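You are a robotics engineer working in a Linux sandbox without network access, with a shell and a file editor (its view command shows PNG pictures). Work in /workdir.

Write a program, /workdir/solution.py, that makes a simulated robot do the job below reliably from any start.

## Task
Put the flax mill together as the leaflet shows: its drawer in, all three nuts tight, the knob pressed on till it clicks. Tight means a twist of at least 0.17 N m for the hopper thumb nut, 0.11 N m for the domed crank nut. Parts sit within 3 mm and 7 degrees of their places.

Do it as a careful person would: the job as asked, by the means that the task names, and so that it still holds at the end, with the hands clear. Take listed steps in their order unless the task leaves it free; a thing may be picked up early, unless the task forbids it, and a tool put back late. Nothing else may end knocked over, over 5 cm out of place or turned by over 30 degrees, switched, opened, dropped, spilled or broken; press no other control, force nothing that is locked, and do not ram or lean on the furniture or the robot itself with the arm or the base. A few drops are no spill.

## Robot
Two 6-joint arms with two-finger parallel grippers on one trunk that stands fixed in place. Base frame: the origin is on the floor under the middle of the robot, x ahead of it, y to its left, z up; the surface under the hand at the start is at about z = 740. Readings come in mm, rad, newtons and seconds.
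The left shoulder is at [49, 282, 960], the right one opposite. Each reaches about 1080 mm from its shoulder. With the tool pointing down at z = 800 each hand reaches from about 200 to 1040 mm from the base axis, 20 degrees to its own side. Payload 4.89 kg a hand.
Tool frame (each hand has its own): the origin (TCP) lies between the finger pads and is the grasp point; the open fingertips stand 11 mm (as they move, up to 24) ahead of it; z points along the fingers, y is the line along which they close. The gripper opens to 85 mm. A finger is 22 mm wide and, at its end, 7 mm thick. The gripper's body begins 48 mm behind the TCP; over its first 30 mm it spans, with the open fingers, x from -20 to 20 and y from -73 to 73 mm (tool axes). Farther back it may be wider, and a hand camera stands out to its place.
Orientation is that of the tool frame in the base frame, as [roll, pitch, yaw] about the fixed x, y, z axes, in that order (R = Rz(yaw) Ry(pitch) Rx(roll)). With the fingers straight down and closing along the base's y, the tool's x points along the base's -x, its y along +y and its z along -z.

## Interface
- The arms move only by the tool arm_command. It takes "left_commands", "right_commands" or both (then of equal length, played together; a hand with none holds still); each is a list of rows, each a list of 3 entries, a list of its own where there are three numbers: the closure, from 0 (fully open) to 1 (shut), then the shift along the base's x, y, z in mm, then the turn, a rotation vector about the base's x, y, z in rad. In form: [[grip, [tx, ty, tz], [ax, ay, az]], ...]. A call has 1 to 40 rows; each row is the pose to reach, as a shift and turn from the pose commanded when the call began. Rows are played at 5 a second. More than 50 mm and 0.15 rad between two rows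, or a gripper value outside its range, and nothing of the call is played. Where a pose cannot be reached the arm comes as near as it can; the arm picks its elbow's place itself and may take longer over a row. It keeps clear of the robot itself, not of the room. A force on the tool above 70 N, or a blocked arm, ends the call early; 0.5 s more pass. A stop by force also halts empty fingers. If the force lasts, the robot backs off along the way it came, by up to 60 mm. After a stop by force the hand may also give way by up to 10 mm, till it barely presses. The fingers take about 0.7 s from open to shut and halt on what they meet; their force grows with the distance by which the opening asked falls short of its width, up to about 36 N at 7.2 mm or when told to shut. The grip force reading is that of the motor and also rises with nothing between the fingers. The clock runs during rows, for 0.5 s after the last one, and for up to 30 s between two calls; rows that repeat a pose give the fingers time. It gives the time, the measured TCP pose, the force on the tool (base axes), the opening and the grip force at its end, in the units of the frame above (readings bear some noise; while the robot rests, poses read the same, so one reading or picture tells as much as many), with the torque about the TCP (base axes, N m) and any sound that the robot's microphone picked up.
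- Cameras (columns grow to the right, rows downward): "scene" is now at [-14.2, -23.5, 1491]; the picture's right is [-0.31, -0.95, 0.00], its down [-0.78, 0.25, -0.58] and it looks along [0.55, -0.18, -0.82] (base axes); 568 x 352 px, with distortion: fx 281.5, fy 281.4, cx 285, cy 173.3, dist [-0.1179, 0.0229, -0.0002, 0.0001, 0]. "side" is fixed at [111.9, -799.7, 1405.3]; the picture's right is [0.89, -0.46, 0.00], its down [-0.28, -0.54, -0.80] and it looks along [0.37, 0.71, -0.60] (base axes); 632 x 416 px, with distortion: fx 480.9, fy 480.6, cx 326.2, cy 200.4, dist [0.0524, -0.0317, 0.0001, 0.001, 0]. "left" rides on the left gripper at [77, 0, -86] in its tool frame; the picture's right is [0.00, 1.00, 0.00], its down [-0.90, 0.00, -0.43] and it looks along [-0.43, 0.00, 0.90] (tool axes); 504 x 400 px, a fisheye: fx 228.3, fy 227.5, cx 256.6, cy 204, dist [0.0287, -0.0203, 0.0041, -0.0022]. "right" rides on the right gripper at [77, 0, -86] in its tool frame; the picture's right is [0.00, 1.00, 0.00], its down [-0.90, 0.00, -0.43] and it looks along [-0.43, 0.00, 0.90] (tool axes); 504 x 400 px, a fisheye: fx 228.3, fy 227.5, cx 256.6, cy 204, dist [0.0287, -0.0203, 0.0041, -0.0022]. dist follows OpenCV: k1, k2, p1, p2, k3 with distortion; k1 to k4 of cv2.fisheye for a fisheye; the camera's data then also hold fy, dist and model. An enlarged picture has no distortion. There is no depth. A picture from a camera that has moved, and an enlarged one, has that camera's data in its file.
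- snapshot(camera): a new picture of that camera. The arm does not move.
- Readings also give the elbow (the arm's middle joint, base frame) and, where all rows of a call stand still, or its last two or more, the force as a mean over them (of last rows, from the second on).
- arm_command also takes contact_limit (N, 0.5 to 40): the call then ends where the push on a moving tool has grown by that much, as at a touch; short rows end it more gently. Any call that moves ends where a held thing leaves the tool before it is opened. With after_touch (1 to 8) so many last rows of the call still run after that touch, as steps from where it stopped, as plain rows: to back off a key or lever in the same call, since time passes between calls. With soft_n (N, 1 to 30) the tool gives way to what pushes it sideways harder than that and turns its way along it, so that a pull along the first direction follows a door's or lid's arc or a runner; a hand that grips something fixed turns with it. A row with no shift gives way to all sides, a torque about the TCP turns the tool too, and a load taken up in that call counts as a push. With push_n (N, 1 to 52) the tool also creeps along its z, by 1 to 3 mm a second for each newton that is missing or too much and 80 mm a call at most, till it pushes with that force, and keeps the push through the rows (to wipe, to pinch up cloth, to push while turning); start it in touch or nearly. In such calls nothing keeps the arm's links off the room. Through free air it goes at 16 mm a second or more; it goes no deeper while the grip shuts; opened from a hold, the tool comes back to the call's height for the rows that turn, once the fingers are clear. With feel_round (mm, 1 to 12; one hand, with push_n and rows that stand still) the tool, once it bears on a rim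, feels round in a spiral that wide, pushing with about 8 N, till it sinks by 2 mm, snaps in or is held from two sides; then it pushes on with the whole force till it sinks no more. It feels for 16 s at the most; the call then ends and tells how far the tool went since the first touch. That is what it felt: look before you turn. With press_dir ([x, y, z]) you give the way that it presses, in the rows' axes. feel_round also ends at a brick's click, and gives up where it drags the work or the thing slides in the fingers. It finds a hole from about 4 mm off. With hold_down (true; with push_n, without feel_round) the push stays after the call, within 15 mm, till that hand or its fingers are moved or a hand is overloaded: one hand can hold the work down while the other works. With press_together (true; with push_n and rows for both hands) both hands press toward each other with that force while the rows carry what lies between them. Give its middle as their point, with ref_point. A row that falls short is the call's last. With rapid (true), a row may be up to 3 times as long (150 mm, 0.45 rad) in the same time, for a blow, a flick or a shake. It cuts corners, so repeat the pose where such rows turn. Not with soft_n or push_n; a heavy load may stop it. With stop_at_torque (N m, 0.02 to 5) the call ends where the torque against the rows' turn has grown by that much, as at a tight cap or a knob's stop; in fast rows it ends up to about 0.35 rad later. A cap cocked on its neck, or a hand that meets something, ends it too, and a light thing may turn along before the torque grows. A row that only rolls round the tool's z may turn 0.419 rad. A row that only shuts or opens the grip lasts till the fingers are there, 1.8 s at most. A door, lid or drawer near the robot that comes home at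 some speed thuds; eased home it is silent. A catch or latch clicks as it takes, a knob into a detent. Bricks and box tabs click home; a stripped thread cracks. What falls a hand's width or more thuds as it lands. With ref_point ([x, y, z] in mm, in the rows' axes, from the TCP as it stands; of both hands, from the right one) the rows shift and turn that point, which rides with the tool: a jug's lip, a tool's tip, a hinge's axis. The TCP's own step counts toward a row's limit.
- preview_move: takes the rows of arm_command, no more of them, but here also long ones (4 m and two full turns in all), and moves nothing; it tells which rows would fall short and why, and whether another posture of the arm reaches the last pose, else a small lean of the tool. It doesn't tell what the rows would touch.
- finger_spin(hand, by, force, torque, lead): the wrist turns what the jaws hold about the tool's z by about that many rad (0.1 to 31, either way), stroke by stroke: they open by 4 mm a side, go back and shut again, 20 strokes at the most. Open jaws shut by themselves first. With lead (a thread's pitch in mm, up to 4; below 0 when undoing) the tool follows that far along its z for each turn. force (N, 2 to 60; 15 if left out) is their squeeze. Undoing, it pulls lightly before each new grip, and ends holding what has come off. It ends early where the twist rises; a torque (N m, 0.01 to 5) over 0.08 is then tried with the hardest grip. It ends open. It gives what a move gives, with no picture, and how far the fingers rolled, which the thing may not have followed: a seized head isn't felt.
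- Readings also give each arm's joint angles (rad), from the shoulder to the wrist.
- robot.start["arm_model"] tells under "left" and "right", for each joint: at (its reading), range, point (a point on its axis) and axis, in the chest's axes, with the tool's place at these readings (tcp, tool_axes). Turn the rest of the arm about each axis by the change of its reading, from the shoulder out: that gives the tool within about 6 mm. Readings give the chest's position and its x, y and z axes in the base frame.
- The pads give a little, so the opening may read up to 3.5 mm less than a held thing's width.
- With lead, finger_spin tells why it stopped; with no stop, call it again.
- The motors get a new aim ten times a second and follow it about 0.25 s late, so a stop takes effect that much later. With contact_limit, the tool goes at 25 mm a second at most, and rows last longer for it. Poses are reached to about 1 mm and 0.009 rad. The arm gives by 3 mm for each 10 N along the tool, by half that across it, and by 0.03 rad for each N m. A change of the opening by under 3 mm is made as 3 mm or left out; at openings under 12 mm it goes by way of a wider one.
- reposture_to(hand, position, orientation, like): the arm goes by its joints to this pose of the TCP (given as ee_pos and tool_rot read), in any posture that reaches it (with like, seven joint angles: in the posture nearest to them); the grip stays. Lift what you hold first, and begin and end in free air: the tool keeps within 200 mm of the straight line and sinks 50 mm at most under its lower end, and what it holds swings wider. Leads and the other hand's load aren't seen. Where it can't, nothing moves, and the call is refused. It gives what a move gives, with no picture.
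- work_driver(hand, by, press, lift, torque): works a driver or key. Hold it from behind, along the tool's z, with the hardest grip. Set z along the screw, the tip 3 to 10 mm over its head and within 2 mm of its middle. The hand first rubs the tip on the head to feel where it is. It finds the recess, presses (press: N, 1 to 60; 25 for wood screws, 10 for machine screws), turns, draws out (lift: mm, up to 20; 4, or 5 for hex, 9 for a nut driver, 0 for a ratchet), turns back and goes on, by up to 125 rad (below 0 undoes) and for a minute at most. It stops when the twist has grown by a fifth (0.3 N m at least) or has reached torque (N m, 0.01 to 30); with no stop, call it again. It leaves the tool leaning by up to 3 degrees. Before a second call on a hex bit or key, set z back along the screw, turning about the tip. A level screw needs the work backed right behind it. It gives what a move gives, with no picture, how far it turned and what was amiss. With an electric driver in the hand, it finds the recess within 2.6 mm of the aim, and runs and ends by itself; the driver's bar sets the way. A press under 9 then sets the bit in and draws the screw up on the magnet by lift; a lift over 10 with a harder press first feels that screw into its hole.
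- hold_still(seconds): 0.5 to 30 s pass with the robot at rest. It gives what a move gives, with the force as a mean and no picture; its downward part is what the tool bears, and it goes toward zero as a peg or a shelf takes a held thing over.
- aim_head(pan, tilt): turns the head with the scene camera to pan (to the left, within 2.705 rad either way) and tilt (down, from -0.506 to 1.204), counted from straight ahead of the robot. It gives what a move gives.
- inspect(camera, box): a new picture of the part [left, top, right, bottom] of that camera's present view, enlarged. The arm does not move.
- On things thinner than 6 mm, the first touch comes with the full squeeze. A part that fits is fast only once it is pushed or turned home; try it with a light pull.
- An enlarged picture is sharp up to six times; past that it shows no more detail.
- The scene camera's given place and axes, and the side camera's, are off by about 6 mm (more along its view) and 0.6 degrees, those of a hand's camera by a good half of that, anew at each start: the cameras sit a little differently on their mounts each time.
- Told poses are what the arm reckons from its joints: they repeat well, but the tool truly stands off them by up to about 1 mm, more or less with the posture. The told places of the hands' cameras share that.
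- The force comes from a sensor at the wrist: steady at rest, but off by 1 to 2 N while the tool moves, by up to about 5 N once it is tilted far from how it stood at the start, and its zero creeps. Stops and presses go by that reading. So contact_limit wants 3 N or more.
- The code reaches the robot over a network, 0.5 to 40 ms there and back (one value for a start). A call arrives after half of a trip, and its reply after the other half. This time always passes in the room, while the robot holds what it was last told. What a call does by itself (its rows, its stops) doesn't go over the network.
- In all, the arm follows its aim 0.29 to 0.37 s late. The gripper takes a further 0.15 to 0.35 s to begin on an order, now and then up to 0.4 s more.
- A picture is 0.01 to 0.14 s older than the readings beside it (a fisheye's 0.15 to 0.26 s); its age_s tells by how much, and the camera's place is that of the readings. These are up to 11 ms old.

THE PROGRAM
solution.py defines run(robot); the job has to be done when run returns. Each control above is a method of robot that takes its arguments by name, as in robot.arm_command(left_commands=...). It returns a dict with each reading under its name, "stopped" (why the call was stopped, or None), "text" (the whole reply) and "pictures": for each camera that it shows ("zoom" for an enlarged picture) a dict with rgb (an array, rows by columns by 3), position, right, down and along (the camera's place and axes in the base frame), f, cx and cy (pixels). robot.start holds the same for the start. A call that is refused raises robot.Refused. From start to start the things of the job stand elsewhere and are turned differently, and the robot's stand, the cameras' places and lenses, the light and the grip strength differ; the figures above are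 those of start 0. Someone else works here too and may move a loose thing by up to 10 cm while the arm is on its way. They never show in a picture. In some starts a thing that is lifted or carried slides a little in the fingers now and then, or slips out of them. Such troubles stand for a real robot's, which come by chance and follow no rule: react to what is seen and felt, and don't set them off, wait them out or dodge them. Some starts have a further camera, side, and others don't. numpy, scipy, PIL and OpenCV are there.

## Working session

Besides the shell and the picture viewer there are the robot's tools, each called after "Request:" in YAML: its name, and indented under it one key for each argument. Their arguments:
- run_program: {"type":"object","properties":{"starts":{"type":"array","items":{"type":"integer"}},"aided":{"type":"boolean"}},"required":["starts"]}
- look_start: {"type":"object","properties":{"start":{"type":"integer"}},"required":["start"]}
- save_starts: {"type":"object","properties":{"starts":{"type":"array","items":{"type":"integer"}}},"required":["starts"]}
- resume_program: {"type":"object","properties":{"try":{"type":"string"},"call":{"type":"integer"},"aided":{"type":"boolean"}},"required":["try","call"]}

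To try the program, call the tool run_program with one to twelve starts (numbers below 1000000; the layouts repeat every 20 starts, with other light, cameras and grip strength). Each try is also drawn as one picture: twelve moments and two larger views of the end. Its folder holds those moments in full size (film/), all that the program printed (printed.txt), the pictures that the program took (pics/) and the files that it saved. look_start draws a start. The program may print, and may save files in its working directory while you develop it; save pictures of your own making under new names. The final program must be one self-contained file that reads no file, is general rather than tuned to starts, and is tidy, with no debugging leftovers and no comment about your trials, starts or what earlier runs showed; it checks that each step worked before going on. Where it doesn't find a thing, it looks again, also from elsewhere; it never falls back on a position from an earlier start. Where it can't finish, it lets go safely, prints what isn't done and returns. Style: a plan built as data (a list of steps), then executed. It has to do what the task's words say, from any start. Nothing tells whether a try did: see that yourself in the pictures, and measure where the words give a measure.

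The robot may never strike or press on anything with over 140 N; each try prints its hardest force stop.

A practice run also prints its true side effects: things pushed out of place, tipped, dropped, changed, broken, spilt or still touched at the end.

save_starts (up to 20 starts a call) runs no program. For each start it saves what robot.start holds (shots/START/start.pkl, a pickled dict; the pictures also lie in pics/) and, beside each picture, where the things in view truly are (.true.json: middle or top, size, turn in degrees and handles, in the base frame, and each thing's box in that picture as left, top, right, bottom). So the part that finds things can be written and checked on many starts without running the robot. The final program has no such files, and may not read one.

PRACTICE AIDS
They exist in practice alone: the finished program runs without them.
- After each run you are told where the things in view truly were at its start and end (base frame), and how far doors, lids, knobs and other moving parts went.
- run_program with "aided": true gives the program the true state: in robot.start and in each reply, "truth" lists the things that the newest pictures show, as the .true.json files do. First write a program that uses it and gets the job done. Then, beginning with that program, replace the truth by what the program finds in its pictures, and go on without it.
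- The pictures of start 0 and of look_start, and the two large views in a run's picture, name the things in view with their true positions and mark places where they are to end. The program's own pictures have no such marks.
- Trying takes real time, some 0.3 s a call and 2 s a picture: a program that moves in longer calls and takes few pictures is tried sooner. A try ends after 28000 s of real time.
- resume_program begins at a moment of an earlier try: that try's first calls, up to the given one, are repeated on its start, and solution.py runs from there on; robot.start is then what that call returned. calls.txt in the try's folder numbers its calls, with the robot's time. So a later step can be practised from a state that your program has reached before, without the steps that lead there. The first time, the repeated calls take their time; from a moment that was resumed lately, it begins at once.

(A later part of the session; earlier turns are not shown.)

```bash
cd /workdir; cat src/c_vision.py
```

```text
# ---------------------------------------------------------------- seeing

# A colour is a region of (log red/green, log green/blue), counted from the table's: a line
# between two ends, and how far from that line it may stray.
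COLOURS = {
    'wood': ((0.15, 0.19), (0.26, 0.38), 0.05),
    'brass': ((0.15, 0.5), (0.3, 1.0), 0.1),
    'brown': ((0.2, 0.06), (0.42, 0.22), 0.05),
    'green': ((-0.12, 0.03), (-0.3, 0.11), 0.04),
    'steel': ((-0.02, -0.03), (0.03, 0.03), 0.05),
    'paper': ((0.0, 0.0), (0.07, 0.13), 0.06),
}
DIRECTIONS = 12


def chroma(colours):
    return -np.diff(colours, axis=-1)


def likeness(hues, colour):
    """From 0 to 1, how like a named colour the hues are."""
    a, b, stray = map(np.float32, COLOURS[colour])
    along = np.clip((hues - a) @ (b - a) / ((b - a) @ (b - a)), 0, 1)
    return np.exp(-0.5 * ((hues - a - along[..., None] * (b - a)) ** 2).sum(-1) / stray ** 2)


class Camera:
    """What is learnt of a hand's camera: how it truly sits on its mount, and its colour cast."""

    def __init__(self):
        self.mount, self.cast = np.eye(4), np.zeros(2, np.float32)


class View:
    """Enlarged pictures that a hand's camera took from one place, with what stood in its way."""

    def __init__(self, camera, pictures, hiders):
        first = pictures[0]
        axes = Rotation.from_matrix(np.stack([first['right'], first['down'], first['along']], 1))
        self.camera, self.pictures, self.hiders = camera, pictures, hiders
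        self.told = pose(first['position'], rot=axes.as_matrix())
        self.blurred = {}

    @property
    def frame(self):
        return self.told @ self.camera.mount

    @property
    def eye(self):
        return self.frame[:3, 3]

    def grain(self, point):
        """The size of a pixel at a point."""
        return max(apply(inv(self.frame), point)[2], 1.0) / np.median([p['f'] for p in self.pictures])

    def colours(self, points, step):
        """The log colours at a 2-D array of points about step apart, and which are in the pictures."""
        local = apply(inv(self.frame), points).astype(np.float32)
        rays = local[..., :2] / np.maximum(local[..., 2:], 1.0)
        total, weights = np.zeros(points.shape, np.float32), np.full(points.shape[:2], 1e-6, np.float32)
        for k, picture in enumerate(self.pictures):
            size = np.float32(picture['rgb'].shape[1::-1])
            pixels = rays * np.float32(picture['f']) + np.float32([picture['cx'], picture['cy']])
            weight = np.clip(np.minimum(pixels, size - 1 - pixels).min(-1), 0, None) ** 2
            if weight.any():
                blur = max(1.0, round(step * picture['f'] / max(np.median(local[..., 2]), 1.0)) / 2)
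                if (k, blur) not in self.blurred:
                    logs = np.log(picture['rgb'].astype(np.float32) + 12)
                    self.blurred[k, blur] = cv2.GaussianBlur(logs, (0, 0), blur)
                seen = cv2.remap(self.blurred[k, blur], pixels, None, cv2.INTER_CUBIC, borderMode=cv2.BORDER_REPLICATE)
                total += seen * weight[..., None]
                weights += weight
        return total / weights[..., None], weights > 0.01

    def flattened(self, points, height):
        """Where points seem to lie on a level plane."""
        eye = self.eye
        return eye[:2] + (points[..., :2] - eye[:2]) * (eye[2] - height) / np.maximum(eye[2] - points[..., 2:], 20)

    def edges(self, shape, frame, others):
        """The points, tangents and solids of a shape's edges that nothing hides."""
        rows, owner = shape.edges(apply(inv(frame), self.eye))
        rows = carried(frame, rows)
        seen = visible(rows[:, 0], self.eye, [(shape, frame), *others, *self.hiders])
        return rows[seen, 0], rows[seen, 1], owner[seen]


class Chart:
    """A view drawn on a level plane, as from straight above: rows run along x, columns along y."""

    def __init__(self, view, low, high, height, step):
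        self.view, self.low, self.height, self.step = view, np.array(low, float), height, step
        x, y = np.meshgrid(*[np.arange(a, b + step, step) for a, b in zip(low, high)], indexing='ij')
        self.places = np.stack([x, y, 0 * x + height], -1)
        colours, covered = view.colours(self.places, step)
        self.known = cv2.erode(covered.astype(np.uint8), np.ones((7, 7))) > 0
        self.hues = chroma(colours) - view.camera.cast
        colours = cv2.GaussianBlur(colours, (0, 0), 0.7)
        dx, dy = cv2.Sobel(colours, -1, 0, 1) / 8, cv2.Sobel(colours, -1, 1, 0) / 8
        self.xx, self.xy, self.yy = [(a * b).sum(2) * self.known for a, b in ((dx, dx), (dx, dy), (dy, dy))]
        self.slope = np.sqrt(self.xx + self.yy)

    def cells(self, points):
        return np.round((self.view.flattened(points, self.height) - self.low) / self.step).astype(np.int32)

    def covered_by(self, bodies):
        """The cells in which (shape, pose) pairs show."""
        mask = np.zeros(self.known.shape, np.uint8)
        for shape, frame in bodies:
            for k in set(shape.owner):
                corners = self.cells(apply(frame, shape.points[shape.owner == k]))[:, ::-1]
                cv2.fillConvexPoly(mask, cv2.convexHull(corners), 1)
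        return cv2.dilate(mask, np.ones((5, 5))) > 0

    def evidence(self, colours):
        """For each colour and direction, how clearly each cell shows such an edge of that colour."""
        a = np.arange(DIRECTIONS, dtype=np.float32)[:, None, None] * np.float32(pi / DIRECTIONS)
        across = np.sqrt(abs(self.xx * np.cos(a) ** 2 + self.xy * np.sin(2 * a) + self.yy * np.sin(a) ** 2))
        sharp = np.maximum(across - np.roll(across, DIRECTIONS // 2, 0), 0)
        sharp /= cv2.dilate(self.slope, np.ones((5, 5))) + 0.025
        span = np.ones((2 * max(2, int(1.2 / self.step)) + 1,) * 2)
        return np.stack([sharp * (0.15 + 0.85 * cv2.dilate(likeness(self.hues, c), span)) for c in colours])


def scan(views, shape, frames, reach, step, others=(), taken=()):
    """The best score, from 0 to 1, and pose among the frames shifted level by up to reach.

    The others may hide the shape; what the taken ones cover in a picture is no evidence."""
    n = int(np.ceil(reach / step))
    shifts = np.arange(-n, n + 1) * step
    colours = sorted({s.colour for s in shape.solids})
    colour_of = np.array([colours.index(s.colour) for s in shape.solids])
    totals = np.zeros((len(frames), len(shifts), len(shifts)), np.float32)
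    counts = np.zeros_like(totals)
    height = apply(frames[0], shape.middle)[2]
    most = 0
    for view in views:
        edges = [view.edges(shape, frame, others) for frame in frames]
        points = np.vstack([e[0] for e in edges])
        if not len(points):
            continue
        corners = np.array([[-1, -1, 0], [1, 1, 0]])[:, None] * (n + 6) * step
        flat = view.flattened(points + corners, height)
        chart = Chart(view, flat[0].min(0), flat[1].max(0), height, step)
        usable = chart.known & ~chart.covered_by([*taken, *view.hiders] if taken else [])
        if not usable.any():
            continue
        evidence = chart.evidence(colours) * usable
        most = max(most, len(points) / len(frames))
        for total, count, (points, tangents, owner) in zip(totals, counts, edges):
            run = view.flattened(points + 0.1 * tangents, height) - view.flattened(points, height)
            way = np.round(np.arctan2(run[:, 0], -run[:, 1]) * DIRECTIONS / pi).astype(int) % DIRECTIONS
            cells = chart.cells(points[:, None] + np.outer(shifts, [1, 1, 0]))
            rows, columns = cells[:, :, None, 0], cells[:, None, :, 1]
            total += evidence[colour_of[owner, None, None], way[:, None, None], rows, columns].sum(0)
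            count += usable[rows, columns].sum(0)
    scores = totals / (np.maximum((counts + counts.mean(0)) / 2, 0.6 * most) + 0.1 * most + 3)
    k, i, j = np.unravel_index(scores.argmax(), scores.shape)
    return float(scores[k, i, j]), shift(shifts[i], shifts[j]) @ frames[k]


def nearest_edges(view, points, normals, reach, step):
    """How far along its normal each point lies from an edge in the picture, and how sure that is."""
    t = np.arange(-np.ceil(reach / step) - 1.5, np.ceil(reach / step) + 1.6, 0.5) * step
    colours, covered = view.colours(points[:, None] + t[:, None] * normals[:, None], step)
    slope, t = norm(colours[:, 2:] - colours[:, :-2], axis=2), t[2:-2]
    before, here, after = slope[:, :-2], slope[:, 1:-1], slope[:, 2:]
    merit = (here > before) * (here >= after) * here / (here + 0.04) * np.exp(-1.4 * (t / reach) ** 2)
    best = np.arange(len(points)), merit.argmax(1)
    a, b, c = before[best], here[best], after[best]
    offset = t[best[1]] + step * np.clip(0.25 * (a - c) / np.minimum(a - 2 * b + c, -1e-9), -0.5, 0.5)
    return offset, (merit[best] > 0) * covered.all(1) * np.clip((b - 0.008) / (b + 0.04), 0, 1)


def nudge(amounts):
    return shift(*amounts[:3]) @ turn(*amounts[3:])


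def refine(views, shape, frame, play, reaches, others=(), pivot=None, mount_play=np.zeros(6)):
    """The pose near a frame at which a shape's edges lie best on those in the pictures.

    The plays tell how far the shape, and the camera on its mount, may shift along and turn about
    their axes; the shape's are those of the pivot, if given. The camera is corrected in place."""
    pivot = frame if pivot is None else pivot
    offside = inv(pivot) @ frame
    stiffness = np.diag(1 / (np.r_[play, mount_play] + 1e-6) ** 2)
    moved = np.zeros(12)
    for reach in reaches:
        rows = []
        for view in views:
            points, tangents, owner = view.edges(shape, frame, others)
            if len(points):
                grain = view.grain(points.mean(0))
                normals = unit(np.cross(tangents, points - view.eye))
                offset, sure = nearest_edges(view, points, normals, max(reach, 2 * grain), grain)
                effects = []
                for origin, sign in ((pivot, 1), (view.frame, -1)):
                    n = sign * normals @ origin[:3, :3]
                    effects += [n, np.cross(apply(inv(origin), points), n)]
                spread = np.full(len(points), max(0.35 * reach, 0.8 * grain))
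                rows.append(np.column_stack(effects + [offset, sure * shape.trust[owner], spread]))
        if not rows:
            break
        effect, (offset, sure, spread) = np.vstack(rows)[:, :12], np.vstack(rows)[:, 12:].T
        change = np.zeros(12)
        for _ in range(6):
            weighted = effect.T * sure / (1 + ((offset - effect @ change) / spread) ** 2) ** 2 / (3 * spread) ** 2
            change = np.linalg.solve(weighted @ effect + stiffness, weighted @ offset - stiffness @ moved)
        moved += change
        pivot = pivot @ nudge(change[:6])
        frame = pivot @ offside
        if np.any(mount_play):
            views[0].camera.mount = views[0].camera.mount @ nudge(change[6:])
    return frame


def match(views, shape, frame, reach, swing, others=(), taken=(), finest=None):
    """The score and pose of a shape within a level reach and a swing about the upright of a frame."""
    grain = finest or max(0.25, 1.2 * min(v.grain(frame[:3, 3]) for v in views))
    step = max(grain, shape.radius / 35, reach / 45)
    swing = min(swing, shape.period / 2)
    while True:
        angle = min(1.6 * step / shape.radius, 0.15)
        n = int(swing / angle + 0.5)
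        frames = [turn_about(frame, a * angle, shape.middle) for a in range(-n, n + 1)]
        score, frame = scan(views, shape, frames, reach, step, others, taken)
        if step <= grain and reach <= 4 * step:
            return score, frame
        reach, swing, step = 1.5 * step, min(swing, 1.2 * angle), max(step / 2.5, grain)


def calibrate(views, shape, frame):
    """Corrects the mount of the views' camera on a shape that stands on the table; gives its pose."""
    camera, terms, seeming = views[0].camera, [], []
    low = min(views, key=lambda v: v.eye[2])
    rise = max(range(-12, 13, 4), key=lambda z: match([low], shape, shift(z=z) @ frame, 18, 0.05, finest=1.0)[0])
    camera.mount = camera.mount @ shift(*-rise * low.frame[2, :3])
    for view in views:
        seeming.append(match([view], shape, frame, 18, 0.05, finest=1.0)[1])
        top = apply(frame, [0, 0, shape.high[2]]) - view.eye
        axes, level = view.frame[:3, :3], np.c_[np.eye(2), -top[:2] / top[2]]
        terms.append(np.c_[20 * np.eye(2), -4 * level @ axes, -0.008 * level @ np.cross(axes.T, top).T])
    terms, offsets = np.vstack(terms), np.concatenate([(f - frame)[:2, 3] for f in seeming])
    answer = np.linalg.solve(terms.T @ terms + np.eye(8), terms.T @ offsets)
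    camera.mount = camera.mount @ nudge(np.r_[4 * answer[2:5], 0.008 * answer[5:]])
    frame = pose(frame[:3, 3] + np.r_[20 * answer[:2], 0], rot=seeming[0][:3, :3])
    return refine(views, shape, frame, (5, 5, 0, 0, 0, 0.05), (2.5, 2, 1.5, 1.5, 1, 1, 0.8, 0.6, 0.5, 0.4),
                  mount_play=(4, 4, 5, 0.01, 0.01, 0.01))


class Survey:
    """Views of the table from high up: where it is bare, and where a thing may lie."""

    LOW, HIGH, STEP = np.array([120.0, -720.0]), np.array([1000.0, 720.0]), 3.0

    def __init__(self, views):
        self.views = views
        self.charts = [Chart(v, self.LOW, self.HIGH, TABLE, self.STEP) for v in views]
        for chart in self.charts:
            chart.known &= ~chart.covered_by(chart.view.hiders)
        plain = np.any([c.known & (likeness(c.hues, 'steel') > 0.8) & (c.slope < 0.03) for c in self.charts], axis=0)
        plain = cv2.morphologyEx(plain.astype(np.uint8), cv2.MORPH_OPEN, np.ones((5, 5)))
        _, labels, sizes, _ = cv2.connectedComponentsWithStats(plain, connectivity=4)
        self.bare = labels == 1 + np.argmax(np.r_[sizes[1:, cv2.CC_STAT_AREA], 0])
        top = np.zeros(plain.shape, np.uint8)
        if self.bare.any():
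            cv2.fillConvexPoly(top, cv2.convexHull(cv2.findNonZero(self.bare.astype(np.uint8))), 1)
        self.inland = cv2.distanceTransform(np.pad(top, 1), cv2.DIST_L2, 5)[1:-1, 1:-1] * self.STEP

    def from_edge(self, points):
        """How far inside the table's edge points lie."""
        cells = np.round((points[..., :2] - self.LOW) / self.STEP).astype(int)
        cells = np.clip(cells, 0, np.array(self.inland.shape) - 1)
        return self.inland[cells[..., 0], cells[..., 1]]

    def spots(self, shape, taken, most):
        """The likeliest places of a shape's middle, going by its colour alone."""
        colour, found = shape.solids[0].colour, []
        for chart in self.charts:
            cue = likeness(chart.hues, colour) * (chart.known & (self.inland > 6) & ~chart.covered_by(taken))
            if colour == 'steel':
                cue *= np.clip(chart.slope / 0.05 - 0.5, 0, 1)
            cue = cv2.GaussianBlur(cue.astype(np.float32), (0, 0), 0.55 * shape.radius / self.STEP)
            eye = chart.view.eye
            for i, j in np.argwhere((cue == cv2.dilate(cue, np.ones((5, 5)))) & (cue > 0.06)):
                found.append((cue[i, j], eye + (chart.places[i, j] - eye) * (1 - shape.middle[2] / (eye[2] - TABLE))))
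        spots = []
        for _, place in sorted(found, key=lambda f: -f[0]):
            if all(norm(place - other) > 8 + 0.3 * shape.radius for other in spots):
                spots.append(place)
        return spots[:most]

    def nearest(self, place):
        """The views that look down on a place steeply enough, or else the steepest."""
        slant = [norm((v.eye - place)[:2]) / (v.eye - place)[2] for v in self.views]
        return [v for v, s in zip(self.views, slant) if s <= max(0.65, min(slant))]

    def test(self, shape, place, taken):
        """The score and pose of a shape with its middle near a place; small shapes are not turned."""
        return match(self.nearest(place), shape, shift(*place[:2] - shape.middle[:2], TABLE),
                     8 + 0.4 * max(shape.radius, shape.high[2] / 2), pi * (shape.radius > 40), taken=taken)

    def find(self, shape, taken):
        """The score and pose of the best match of a shape on the table."""
        spots = self.spots(shape, taken, 2 if shape.radius > 40 else 12)
        return max((self.test(shape, place, taken) for place in spots), key=lambda t: t[0], default=(0, None))
```

```bash
cd /workdir; cat src/d_hand.py src/e_bench.py
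```

```text
# ---------------------------------------------------------------- a hand

class Trouble(Exception):
    """Something went wrong that another attempt may mend."""


def rotation_between(start, end):
    return Rotation.from_matrix(end[:3, :3] @ start[:3, :3].T).as_rotvec()


def between(start, end, share):
    rot = turn(*share * rotation_between(start, end)) @ start
    return pose(start[:3, 3] + share * (end - start)[:3, 3], rot=rot[:3, :3])


def closure_for(opening):
    return 1 - np.clip(opening, 0, 85) / 85


class Hand:
    """One arm. Its tool is the pose that it reads, its aim the pose that it was last told."""

    ROW_SHIFT, ROW_TURN, ROW_ROLL, ROWS = 48.0, 0.145, 0.41, 40
    WRIST_RANGE, WRIST_OFFSET, NEAREST, REACH = 2.95, 134.0, 290.0, 860.0

    def __init__(self, robot, side):
        self.robot, self.side, self.sign = robot, side, 1 if side == 'left' else -1
        self.base = np.array(robot.start['arm_model'][side]['point'][0][:2], float)
        self.lens = robot.start['pictures'][side]
        self.camera = Camera()
        self.load, self.hold, self.hold_score, self.closure = None, None, 0.0, 0.0
        self.read(robot.start)
        self.aim = self.tool

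    def read(self, reply):
        def reading(name):
            return np.array(reply[f'{self.side}_{name}'], float)

        self.tool = pose(reading('ee_pos'), rot=Rotation.from_euler('xyz', reading('tool_rot')).as_matrix())
        self.opening, self.force, self.torque = float(reading('opening')), reading('ft_force'), reading('torque')
        self.stopped, self.heard = reply['stopped'], reply.get('heard', '')

    def strain(self, place):
        """How far out the arm stands to work at a place; over REACH if that is too far or too near."""
        distance = norm(place[:2] - self.base)
        return distance if distance > self.NEAREST else self.REACH + self.NEAREST - distance - 40

    def heading(self, tool):
        """The yaw of a hand at this place whose last joint stands in the middle of its range."""
        x, y = tool[:2, 3] - self.base
        return np.arctan2(y, x) + self.sign * np.arcsin(min(self.WRIST_OFFSET / np.hypot(x, y), 1))

    def wrist(self, tool):
        return wrap(yaw_of(tool) - self.heading(tool))

    def can_turn_to(self, tool):
        return abs(self.wrist(tool)) < self.WRIST_RANGE

    def bodies(self, tool, opening=None):
        """The (shape, pose) pairs of the hand at a pose, with its load unless an opening is given."""
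        if opening is None and self.load:
            return self.bodies(tool, self.opening) + [(self.load.shape, tool @ self.hold)]
        return [(fingers(round(self.opening if opening is None else opening)), tool), (WRIST, tool)]

    def lowest(self, tool):
        return min(apply(frame, shape.points)[:, 2].min() for shape, frame in self.bodies(tool))

    def way(self, start, end):
        """Poses a row apart along a straight line, the wrist turning within its range."""
        swing = self.wrist(end) - self.wrist(start) + wrap(self.heading(end) - self.heading(start))
        unswung = pose(end[:3, 3], rot=(turn(z=-swing) @ end)[:3, :3])
        angle = abs(swing) + norm(rotation_between(start, unswung))
        n = int(max(norm((end - start)[:3, 3]) / self.ROW_SHIFT, angle / self.ROW_TURN)) + 1
        return [turn_about(between(start, unswung, share), share * swing) for share in np.arange(1, n + 1) / n]

    def commands(self, rows):
        return {f'{self.side}_commands': [
            [float(closure), (tool - self.aim)[:3, 3].tolist(), rotation_between(self.aim, tool).tolist()]
            for closure, tool in rows]}

    def reaches(self, *poses):
        """Whether the arm could go through the poses; it does not move."""
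        ways = [self.way(start, end) for start, end in zip([self.aim, *poses], poses)]
        rows = [(self.closure, tool) for way in ways for tool in way[::-4][::-1]]
        return 'short' not in self.robot.preview_move(**self.commands(rows))['text']

    def play(self, rows, **options):
        """Plays (closure, pose) rows until they end or are stopped; tells whether they were stopped."""
        for k in range(0, len(rows), self.ROWS):
            batch = rows[k:k + self.ROWS]
            self.read(self.robot.arm_command(**self.commands(batch), **options))
            self.closure, goal = batch[-1]
            astray = self.stopped or 'push_n' in options or norm((goal - self.tool)[:3, 3]) > 4
            self.aim = between(goal, self.tool, 1 if astray else 0.3)
            if self.stopped:
                break
        if self.load:
            self.load.frame = self.tool @ self.hold
        return bool(self.stopped)

    def move(self, *poses, opening=None, rest=0, **options):
        """Goes through the poses; tells whether a limit among the options stopped the hand."""
        path = []
        for start, end in zip([self.aim, *poses], poses):
            path += path[-1:] * 2 + self.way(start, end)
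        closure = self.closure if opening is None else closure_for(opening)
        stopped = self.play([(closure, tool) for tool in path + path[-1:] * rest], **options)
        if self.load and not self.grips(self.load.kind):
            lost, self.load = self.load, None
            raise Trouble(f'the {lost.kind} has left the fingers')
        missed = norm((poses[-1] - self.tool)[:3, 3]) > 4 or norm(rotation_between(self.tool, poses[-1])) > 0.05
        if not options and (stopped or missed):
            raise Trouble(f'the {self.side} hand did not get there: {self.stopped or "out of reach"}')
        return stopped

    def rise(self, height, **options):
        return self.move(shift(z=height) @ self.aim, **options)

    def open(self, opening):
        self.load = None
        self.play([(closure_for(opening), self.aim)])

    def grips(self, kind):
        return -2.5 < self.opening - GRIPS[kind].width < 3.5

    def pictures(self, boxes, with_load=True):
        shots = [self.robot.inspect(camera=self.side, box=[int(b) for b in box])['pictures']['zoom'] for box in boxes]
        hiders = self.bodies(self.tool)
        return View(self.camera, shots, hiders[:1] + hiders[2:] * with_load)

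    def look(self, centre, radius, with_load=True):
        """An enlarged view of what lies within a radius of a point."""
        x, y, z = apply(inv(self.tool @ LENS @ self.camera.mount), centre)
        f, size = self.lens['f'], np.array(self.lens['rgb'].shape[1::-1])
        half = np.clip(f * np.arctan(radius / norm([x, y, z])), 42, 150)
        pixel = f * np.arctan2(np.hypot(x, y), z) * unit(np.array([x, y])) + [self.lens['cx'], self.lens['cy']]
        pixel = np.clip(pixel, half, size - half)
        return self.pictures([np.r_[pixel - half, pixel + half]], with_load)


# ---------------------------------------------------------------- finding, fetching and carrying

SPARE = 14.0
SEEN = 0.25
FINE = (0.8, 0.5, 0.4, 0.3)


class Bench:
    """The two hands and what is known of the things on the table."""

    TILES = [(u, v, u + 140, v + 140) for u in (126, 246) for v in (0, 120)]

    def __init__(self, robot):
        self.hands = [Hand(robot, 'left'), Hand(robot, 'right')]
        self.things = {kind: Thing(kind) for kind in SHAPES}
        self.things['second thumb nut'] = Thing('thumb nut')
        self.leaflet, self.body = self.things['leaflet'], self.things['body']
        self.body.fitted = True
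        self.survey = None

    def bodies(self, *but):
        """The (shape, pose) pairs of the things that stand in a known place."""
        but = [*but, *(hand.load for hand in self.hands)]
        return [(t.shape, t.frame) for t in self.things.values() if t.frame is not None and t not in but]

    def loose(self):
        held = [hand.load for hand in self.hands]
        return [t for t in self.things.values() if not t.fitted and t is not self.leaflet and t not in held]

    def fitted(self):
        return [t for t in self.things.values() if t.fitted]

    def mill(self):
        """The shape of the body with all that is on it so far, in the body's frame."""
        fitted = self.fitted()
        if len(fitted) == 1:
            return self.body.shape
        return joined([(t.shape, inv(self.body.frame) @ t.frame) for t in fitted])

    def mill_is_at(self, frame):
        change = frame @ inv(self.body.frame)
        for thing in self.fitted():
            thing.frame = change @ thing.frame

    def other(self, hand):
        return self.hands[hand is self.hands[0]]

    def hand_for(self, *places):
        return min(self.hands, key=lambda hand: max(hand.strain(p) for p in places))

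    # ---- moving

    def above(self, hand, tool):
        """A pose lifted till the hand and its load are over all the parts."""
        top = max([TABLE + 104] + [t.top for t in self.fitted() if t.frame is not None])
        return shift(z=max(0, top + 15 - hand.lowest(tool))) @ tool

    def travel(self, hand, goal, opening=None, rest=2):
        """Goes up, across and down to a goal."""
        start, end = self.above(hand, hand.aim), self.above(hand, goal)
        obstacles = [(self.leaflet.shape, self.leaflet.frame)] if self.leaflet.frame is not None else []
        for extra in range(0, 241, 30):
            ends = [shift(z=extra) @ start, shift(z=extra) @ end]
            if all(clearance(hand.bodies(tool), obstacles) > 10 for tool in hand.way(*ends)[:-1]):
                break
        else:
            raise Trouble('there is no way past the leaflet')
        corners = [c for c, near in zip(ends, (hand.aim, goal)) if abs((c - near)[2, 3]) > 2]
        hand.move(*corners, goal, opening=opening, rest=rest)

    def park(self, hand):
        place = pose([400, 430 * hand.sign, TABLE + 350]) @ DOWN
        if apart(hand.tool, place) > 20:
            self.travel(hand, place, rest=0)

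    def use(self, hand):
        self.park(self.other(hand))
        return hand

    # ---- surveying

    def overlook(self, x=520, y=240):
        """A view of the table by each hand."""
        stations = [pose([x, y * hand.sign, TABLE + 450]) @ DOWN for hand in self.hands]
        for hand, station in sorted(zip(self.hands, stations), key=lambda pair: abs(pair[0].tool[1, 3])):
            lifted = shift(z=(station - hand.aim)[2, 3] * 0.6) @ hand.aim
            hand.move(lifted, station, opening=None if hand.load else 85, rest=2)
        views = [hand.pictures(self.TILES) for hand in self.hands]
        for view in views:
            chart = Chart(view, view.eye[:2] - [120, 220], view.eye[:2] + [220, 220], TABLE, 4)
            view.camera.cast = view.camera.cast + np.median(chart.hues[chart.known], 0)
        return views

    def find_mill(self, views):
        self.survey = Survey(views)
        score, frame = match(views, self.leaflet.shape, shift(700, 0, TABLE), 250, 0.45, finest=2.5)
        self.leaflet.frame = frame if score > 0.15 else None
        taken = [(self.leaflet.shape, frame)] if score > 0.15 else []
        if self.body.frame is None:
            score, frame = self.survey.find(self.body.shape, taken)
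            self.body.frame = frame if score > 0.2 else None
        else:
            score, frame = match(views, self.mill(), self.body.frame, 12, 0.1, taken=taken, finest=1.0)
            if score < SEEN:
                score, frame = match(views, self.mill(), self.body.frame, 120, 1.5, taken=taken, finest=1.0)
            if score > 0.2:
                self.mill_is_at(frame)
        return score > 0.2

    def find_parts(self):
        """Finds the loose parts, the large ones first; tells whether all were found."""
        loose = self.loose()
        for thing in loose:
            thing.frame = None
        for thing in loose:
            if thing.kind not in BRASS:
                score, frame = self.survey.find(thing.shape, self.bodies())
                thing.frame = frame if score > 0.2 else None
        brass = [t for t in loose if t.kind in BRASS]
        spots = self.survey.spots(SHAPES['bush'], self.bodies(), len(brass) + 1) if brass else []
        tried = [[self.survey.test(t.shape, spot, self.bodies()) for spot in spots] for t in brass]
        for k, j in zip(*linear_sum_assignment([[-t[0] for t in row] for row in tried] or np.zeros((0, 0)))):
            brass[k].frame = tried[k][j][1] if tried[k][j][0] > 0.2 else None
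        return all(t.frame is not None for t in loose)

    def look_round(self, views=None):
        """Finds everything anew, looking from other places too if something is missing."""
        views = views or self.overlook() + self.overlook(660, 150)
        for station in ((420, 330), (700, 330), None):
            if self.find_mill(views) and self.find_parts() or not station:
                return
            views = views + self.overlook(*station)

    def set_up_camera(self, hand):
        """Calibrates a hand's camera on the body; gives how much like the slot each long side looks."""
        self.use(hand)
        frame, views = self.body.frame, []
        sides = [frame @ pose([0, 0, 135], yaw) @ shift(-60) @ DOWN for yaw in (-pi / 2, pi / 2)]
        sides = [s if hand.can_turn_to(s) else turn_about(s, -0.3 * np.sign(hand.wrist(s))) for s in sides]
        sides.sort(key=lambda tool: abs(hand.wrist(tool)))
        high = [pose(frame[:3, 3] + [20, y * hand.sign, 330]) @ DOWN for y in (110, -70)]
        for tool in high + sides:
            while clearance(hand.bodies(tool), self.bodies()) < 10:
                tool = shift(z=15) @ tool
            self.travel(hand, tool, opening=85)
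            views.append(hand.look(apply(frame, [0, 0, 70]), 115))
        frame = calibrate(views, self.body.shape, frame)
        if min(scan([view], self.body.shape, [frame], 0, 0.7)[0] for view in views) < 0.3:
            hand.camera.mount = np.eye(4)
            raise Trouble('the body does not look the same from all sides')
        self.body.frame = frame
        return np.array([match(views[2:], SLOT, frame @ turn(z=yaw), 0.5, 0, [(self.body.shape, frame)], finest=0.7)[0]
                         for yaw in (0, pi)])

    # ---- looking closely

    def sight(self, hand, thing, reach):
        """Measures where a loose thing stands, and makes sure that it is what it was taken for."""
        shape, others = thing.shape, self.bodies(thing)
        view = hand.look(thing.middle, max(shape.radius, shape.high[2] * 0.35) + reach + 4)
        swing = pi if shape.radius < 40 and reach > 5 else max(0.02 * reach, 6 / shape.radius * (shape.radius < 40))
        score, frame = match([view], shape, thing.frame, reach, swing, others)
        if thing.kind in BRASS:
            def merit(other):
                likeness_ = match([view], other.shape, frame, 5, 0, others)[0]
                return likeness_ * len(view.edges(other.shape, frame, others)[0]) ** 0.25

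            truly = max([thing] + [t for t in self.loose() if t.kind in BRASS and t.kind != thing.kind], key=merit)
            if truly is not thing and match([view], truly.shape, frame, 5, 0, others)[0] > SEEN:
                thing.frame, truly.frame = truly.frame, frame
                return False
        if score < SEEN:
            raise Trouble(f'the {thing.kind} is not where it was')
        thing.frame = refine([view], shape, frame, (2, 2, 0, 0, 0, 0.1 * bool(shape.period)), FINE, others)
        return True

    def sight_mill(self, hand):
        """Measures where the mill stands; gives the view."""
        mill, frame = self.mill(), self.body.frame
        others = self.bodies(*self.fitted())
        view = hand.look(apply(frame, [0, 0, 0.4 * mill.high[2] + 50]), 95)
        score, frame = match([view], mill, frame, 8, 0.05, others, finest=0.6)
        if score < SEEN:
            raise Trouble('the mill is not where it was')
        self.mill_is_at(refine([view], mill, frame, (2, 2, 0, 0, 0, 0.03), (1.2, 0.8, 0.6), others))
        return view

    def sight_load(self, hand):
        """Measures how the load sits in the fingers now; gives how far it has slid."""
        thing, shape, before = hand.load, hand.load.shape, hand.load.frame
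        view = hand.look(thing.middle, max(shape.radius, shape.high[2] * 0.4) + 12, with_load=False)
        pads = hand.tool @ shift(z=fingertip(hand.opening) - 5)
        step = max(0.3, shape.radius / 120)
        slides = [pads @ shift(z=z) @ turn(y=a) @ inv(pads) @ before
                  for z in (-2, 0, 2, 4, 6, 9) for a in np.arange(-0.5, 0.51, 0.0625)]
        kept = refine([view], shape, before, (0.5, 0.2, 0.3, 0.002, 0.01, 0.003), FINE, pivot=pads)
        slid = refine([view], shape, scan([view], shape, slides, 9, 2 * step)[1], (2, 1, 2, 0.002, 0.1, 0.01),
                      (1.5, 1) + FINE, pivot=pads)
        kept_score, slid_score = [scan([view], shape, [frame], 0, step)[0] for frame in (kept, slid)]
        if max(kept_score, slid_score) < 0.6 * hand.hold_score:
            raise Trouble(f'the {thing.kind} sits askew in the fingers')
        thing.frame = slid if slid_score > 1.25 * kept_score else kept
        hand.hold = inv(hand.tool) @ thing.frame
        return norm((thing.frame - before)[:3, 3]), 100 * kept_score, 100 * slid_score

    # ---- taking and leaving

    def grasp_for(self, hand, thing, merit=lambda hold: 0):
        """The tool pose and the opening with which a thing is best taken.

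        Merit rates the thing's pose in the tool frame for what is to be done with it."""
        grip, others = GRIPS[thing.kind], self.bodies(thing)
        top = apply(thing.frame, [[*grip.at, thing.shape.high[2]]])
        options = []
        for tool in grip.tools():
            hold, tool = inv(tool), thing.frame @ tool
            if hand.can_turn_to(tool):
                for opening in (max(grip.width + SPARE, 26), grip.width + 8)[thing is self.body:]:
                    gap = clearance(hand.bodies(tool, opening), others, 8)
                    if gap > 5:
                        break
                if gap > 1.5:
                    in_view = visible(top, (tool @ LENS)[:3, 3], others)[0]
                    effort = abs(hand.wrist(tool) - hand.wrist(hand.tool)) + abs(hand.wrist(tool))
                    options.append((gap + 0.3 * opening + 5 * in_view - 0.5 * effort + merit(hold), tool, opening))
        for rating, tool, opening in sorted(options, key=lambda option: -option[0]):
            if np.isfinite(rating) and hand.reaches(self.above(hand, hand.aim), self.above(hand, tool), tool):
                return tool, opening
        raise Trouble(f'there is no room for the fingers at the {thing.kind}')

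    def pick(self, hand, thing, merit=lambda hold: 0):
        """Takes a loose thing in a hand; tells whether it was the thing that it seemed to be."""
        self.use(hand)
        for reach in (16, 5):
            tool, opening = self.grasp_for(hand, thing, merit)
            hover = shift(z=thing.top + 8 - tool[2, 3] + fingertip(opening)) @ tool
            self.travel(hand, self.above(hand, hover) @ shift(-20) if reach > 5 else hover, opening)
            if not self.sight(hand, thing, reach):
                return False
        if not thing.shape.period:
            thing.frame = pose(thing.frame[:3, 3], yaw_of(hand.tool))
        tool = min((thing.frame @ t for t in GRIPS[thing.kind].tools()), key=lambda t: abs(wrap(yaw_of(t) - yaw_of(tool))))
        self.grab(hand, thing, tool)
        view = hand.look(thing.middle, max(thing.shape.radius, thing.shape.high[2] * 0.4) + 12, with_load=False)
        frame = match([view], thing.shape, thing.frame, 3, 0.3 if thing.shape.radius < 20 else 0.04)[1]
        thing.frame = refine([view], thing.shape, frame, (2, 2, 0, 0, 0, 0.05 * bool(thing.shape.period)), FINE)
        hand.hold = inv(hand.tool) @ thing.frame
        hand.hold_score = scan([view], thing.shape, [thing.frame], 0, max(0.3, thing.shape.radius / 120))[0]
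        return True

    def grab(self, hand, thing, tool):
        """Comes straight down to a tool pose and shuts the fingers on a thing."""
        over = shift(z=max(0, hand.aim[2, 3] - tool[2, 3] - 4)) @ tool
        if hand.move(over, tool, contact_limit=5) and hand.tool[2, 3] > tool[2, 3] + 2.5:
            raise Trouble(f'the fingers met something on the way down to the {thing.kind}')
        hand.open(0)
        if not hand.grips(thing.kind):
            hand.open(GRIPS[thing.kind].width + SPARE)
            raise Trouble(f'the fingers did not close on the {thing.kind}')
        hand.load, hand.hold = thing, inv(hand.tool) @ thing.frame

    def release(self, hand, spare=10):
        hand.open(max(hand.opening + spare, 20))

    def free_spot(self, hand, thing, near, keep_clear):
        """An upright pose for a thing on the bare table, as near to a place as there is room."""
        shape = thing.shape
        r = shape.radius + 25
        halo = Shape(Lathe('', [(r, 0), (r, 40), (max(r, 55), 41), (max(r, 70), 140)]))
        places = np.array([(x, y, TABLE) for x in range(280, 760, 20) for y in range(-500, 501, 20)], float)
        places = places[self.survey.from_edge(places) > r + 10]
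        obstacles = self.bodies(thing) + keep_clear
        for place in sorted(places, key=lambda p: norm(p[:2] - near[:2])):
            if hand.strain(place) < hand.REACH - 80 and clearance([(halo, shift(*place))], obstacles, 3) > 2:
                return pose(place, yaw_of(thing.frame)) @ shift(*-shape.middle[:2])
        raise Trouble(f'there is no room to put the {thing.kind} down')

    def put_down(self, hand, near, keep_clear):
        thing = hand.load
        spot = self.free_spot(hand, thing, near, keep_clear)
        if not hand.can_turn_to(spot @ inv(hand.hold)):
            spot = turn_about(spot, -0.4 * np.sign(hand.wrist(spot @ inv(hand.hold))), thing.shape.middle)
        self.travel(hand, shift(z=30) @ spot @ inv(hand.hold))
        self.sight_load(hand)
        hand.move(shift(z=-8) @ spot @ inv(hand.hold), contact_limit=4)
        self.release(hand)
        thing.frame = spot
```

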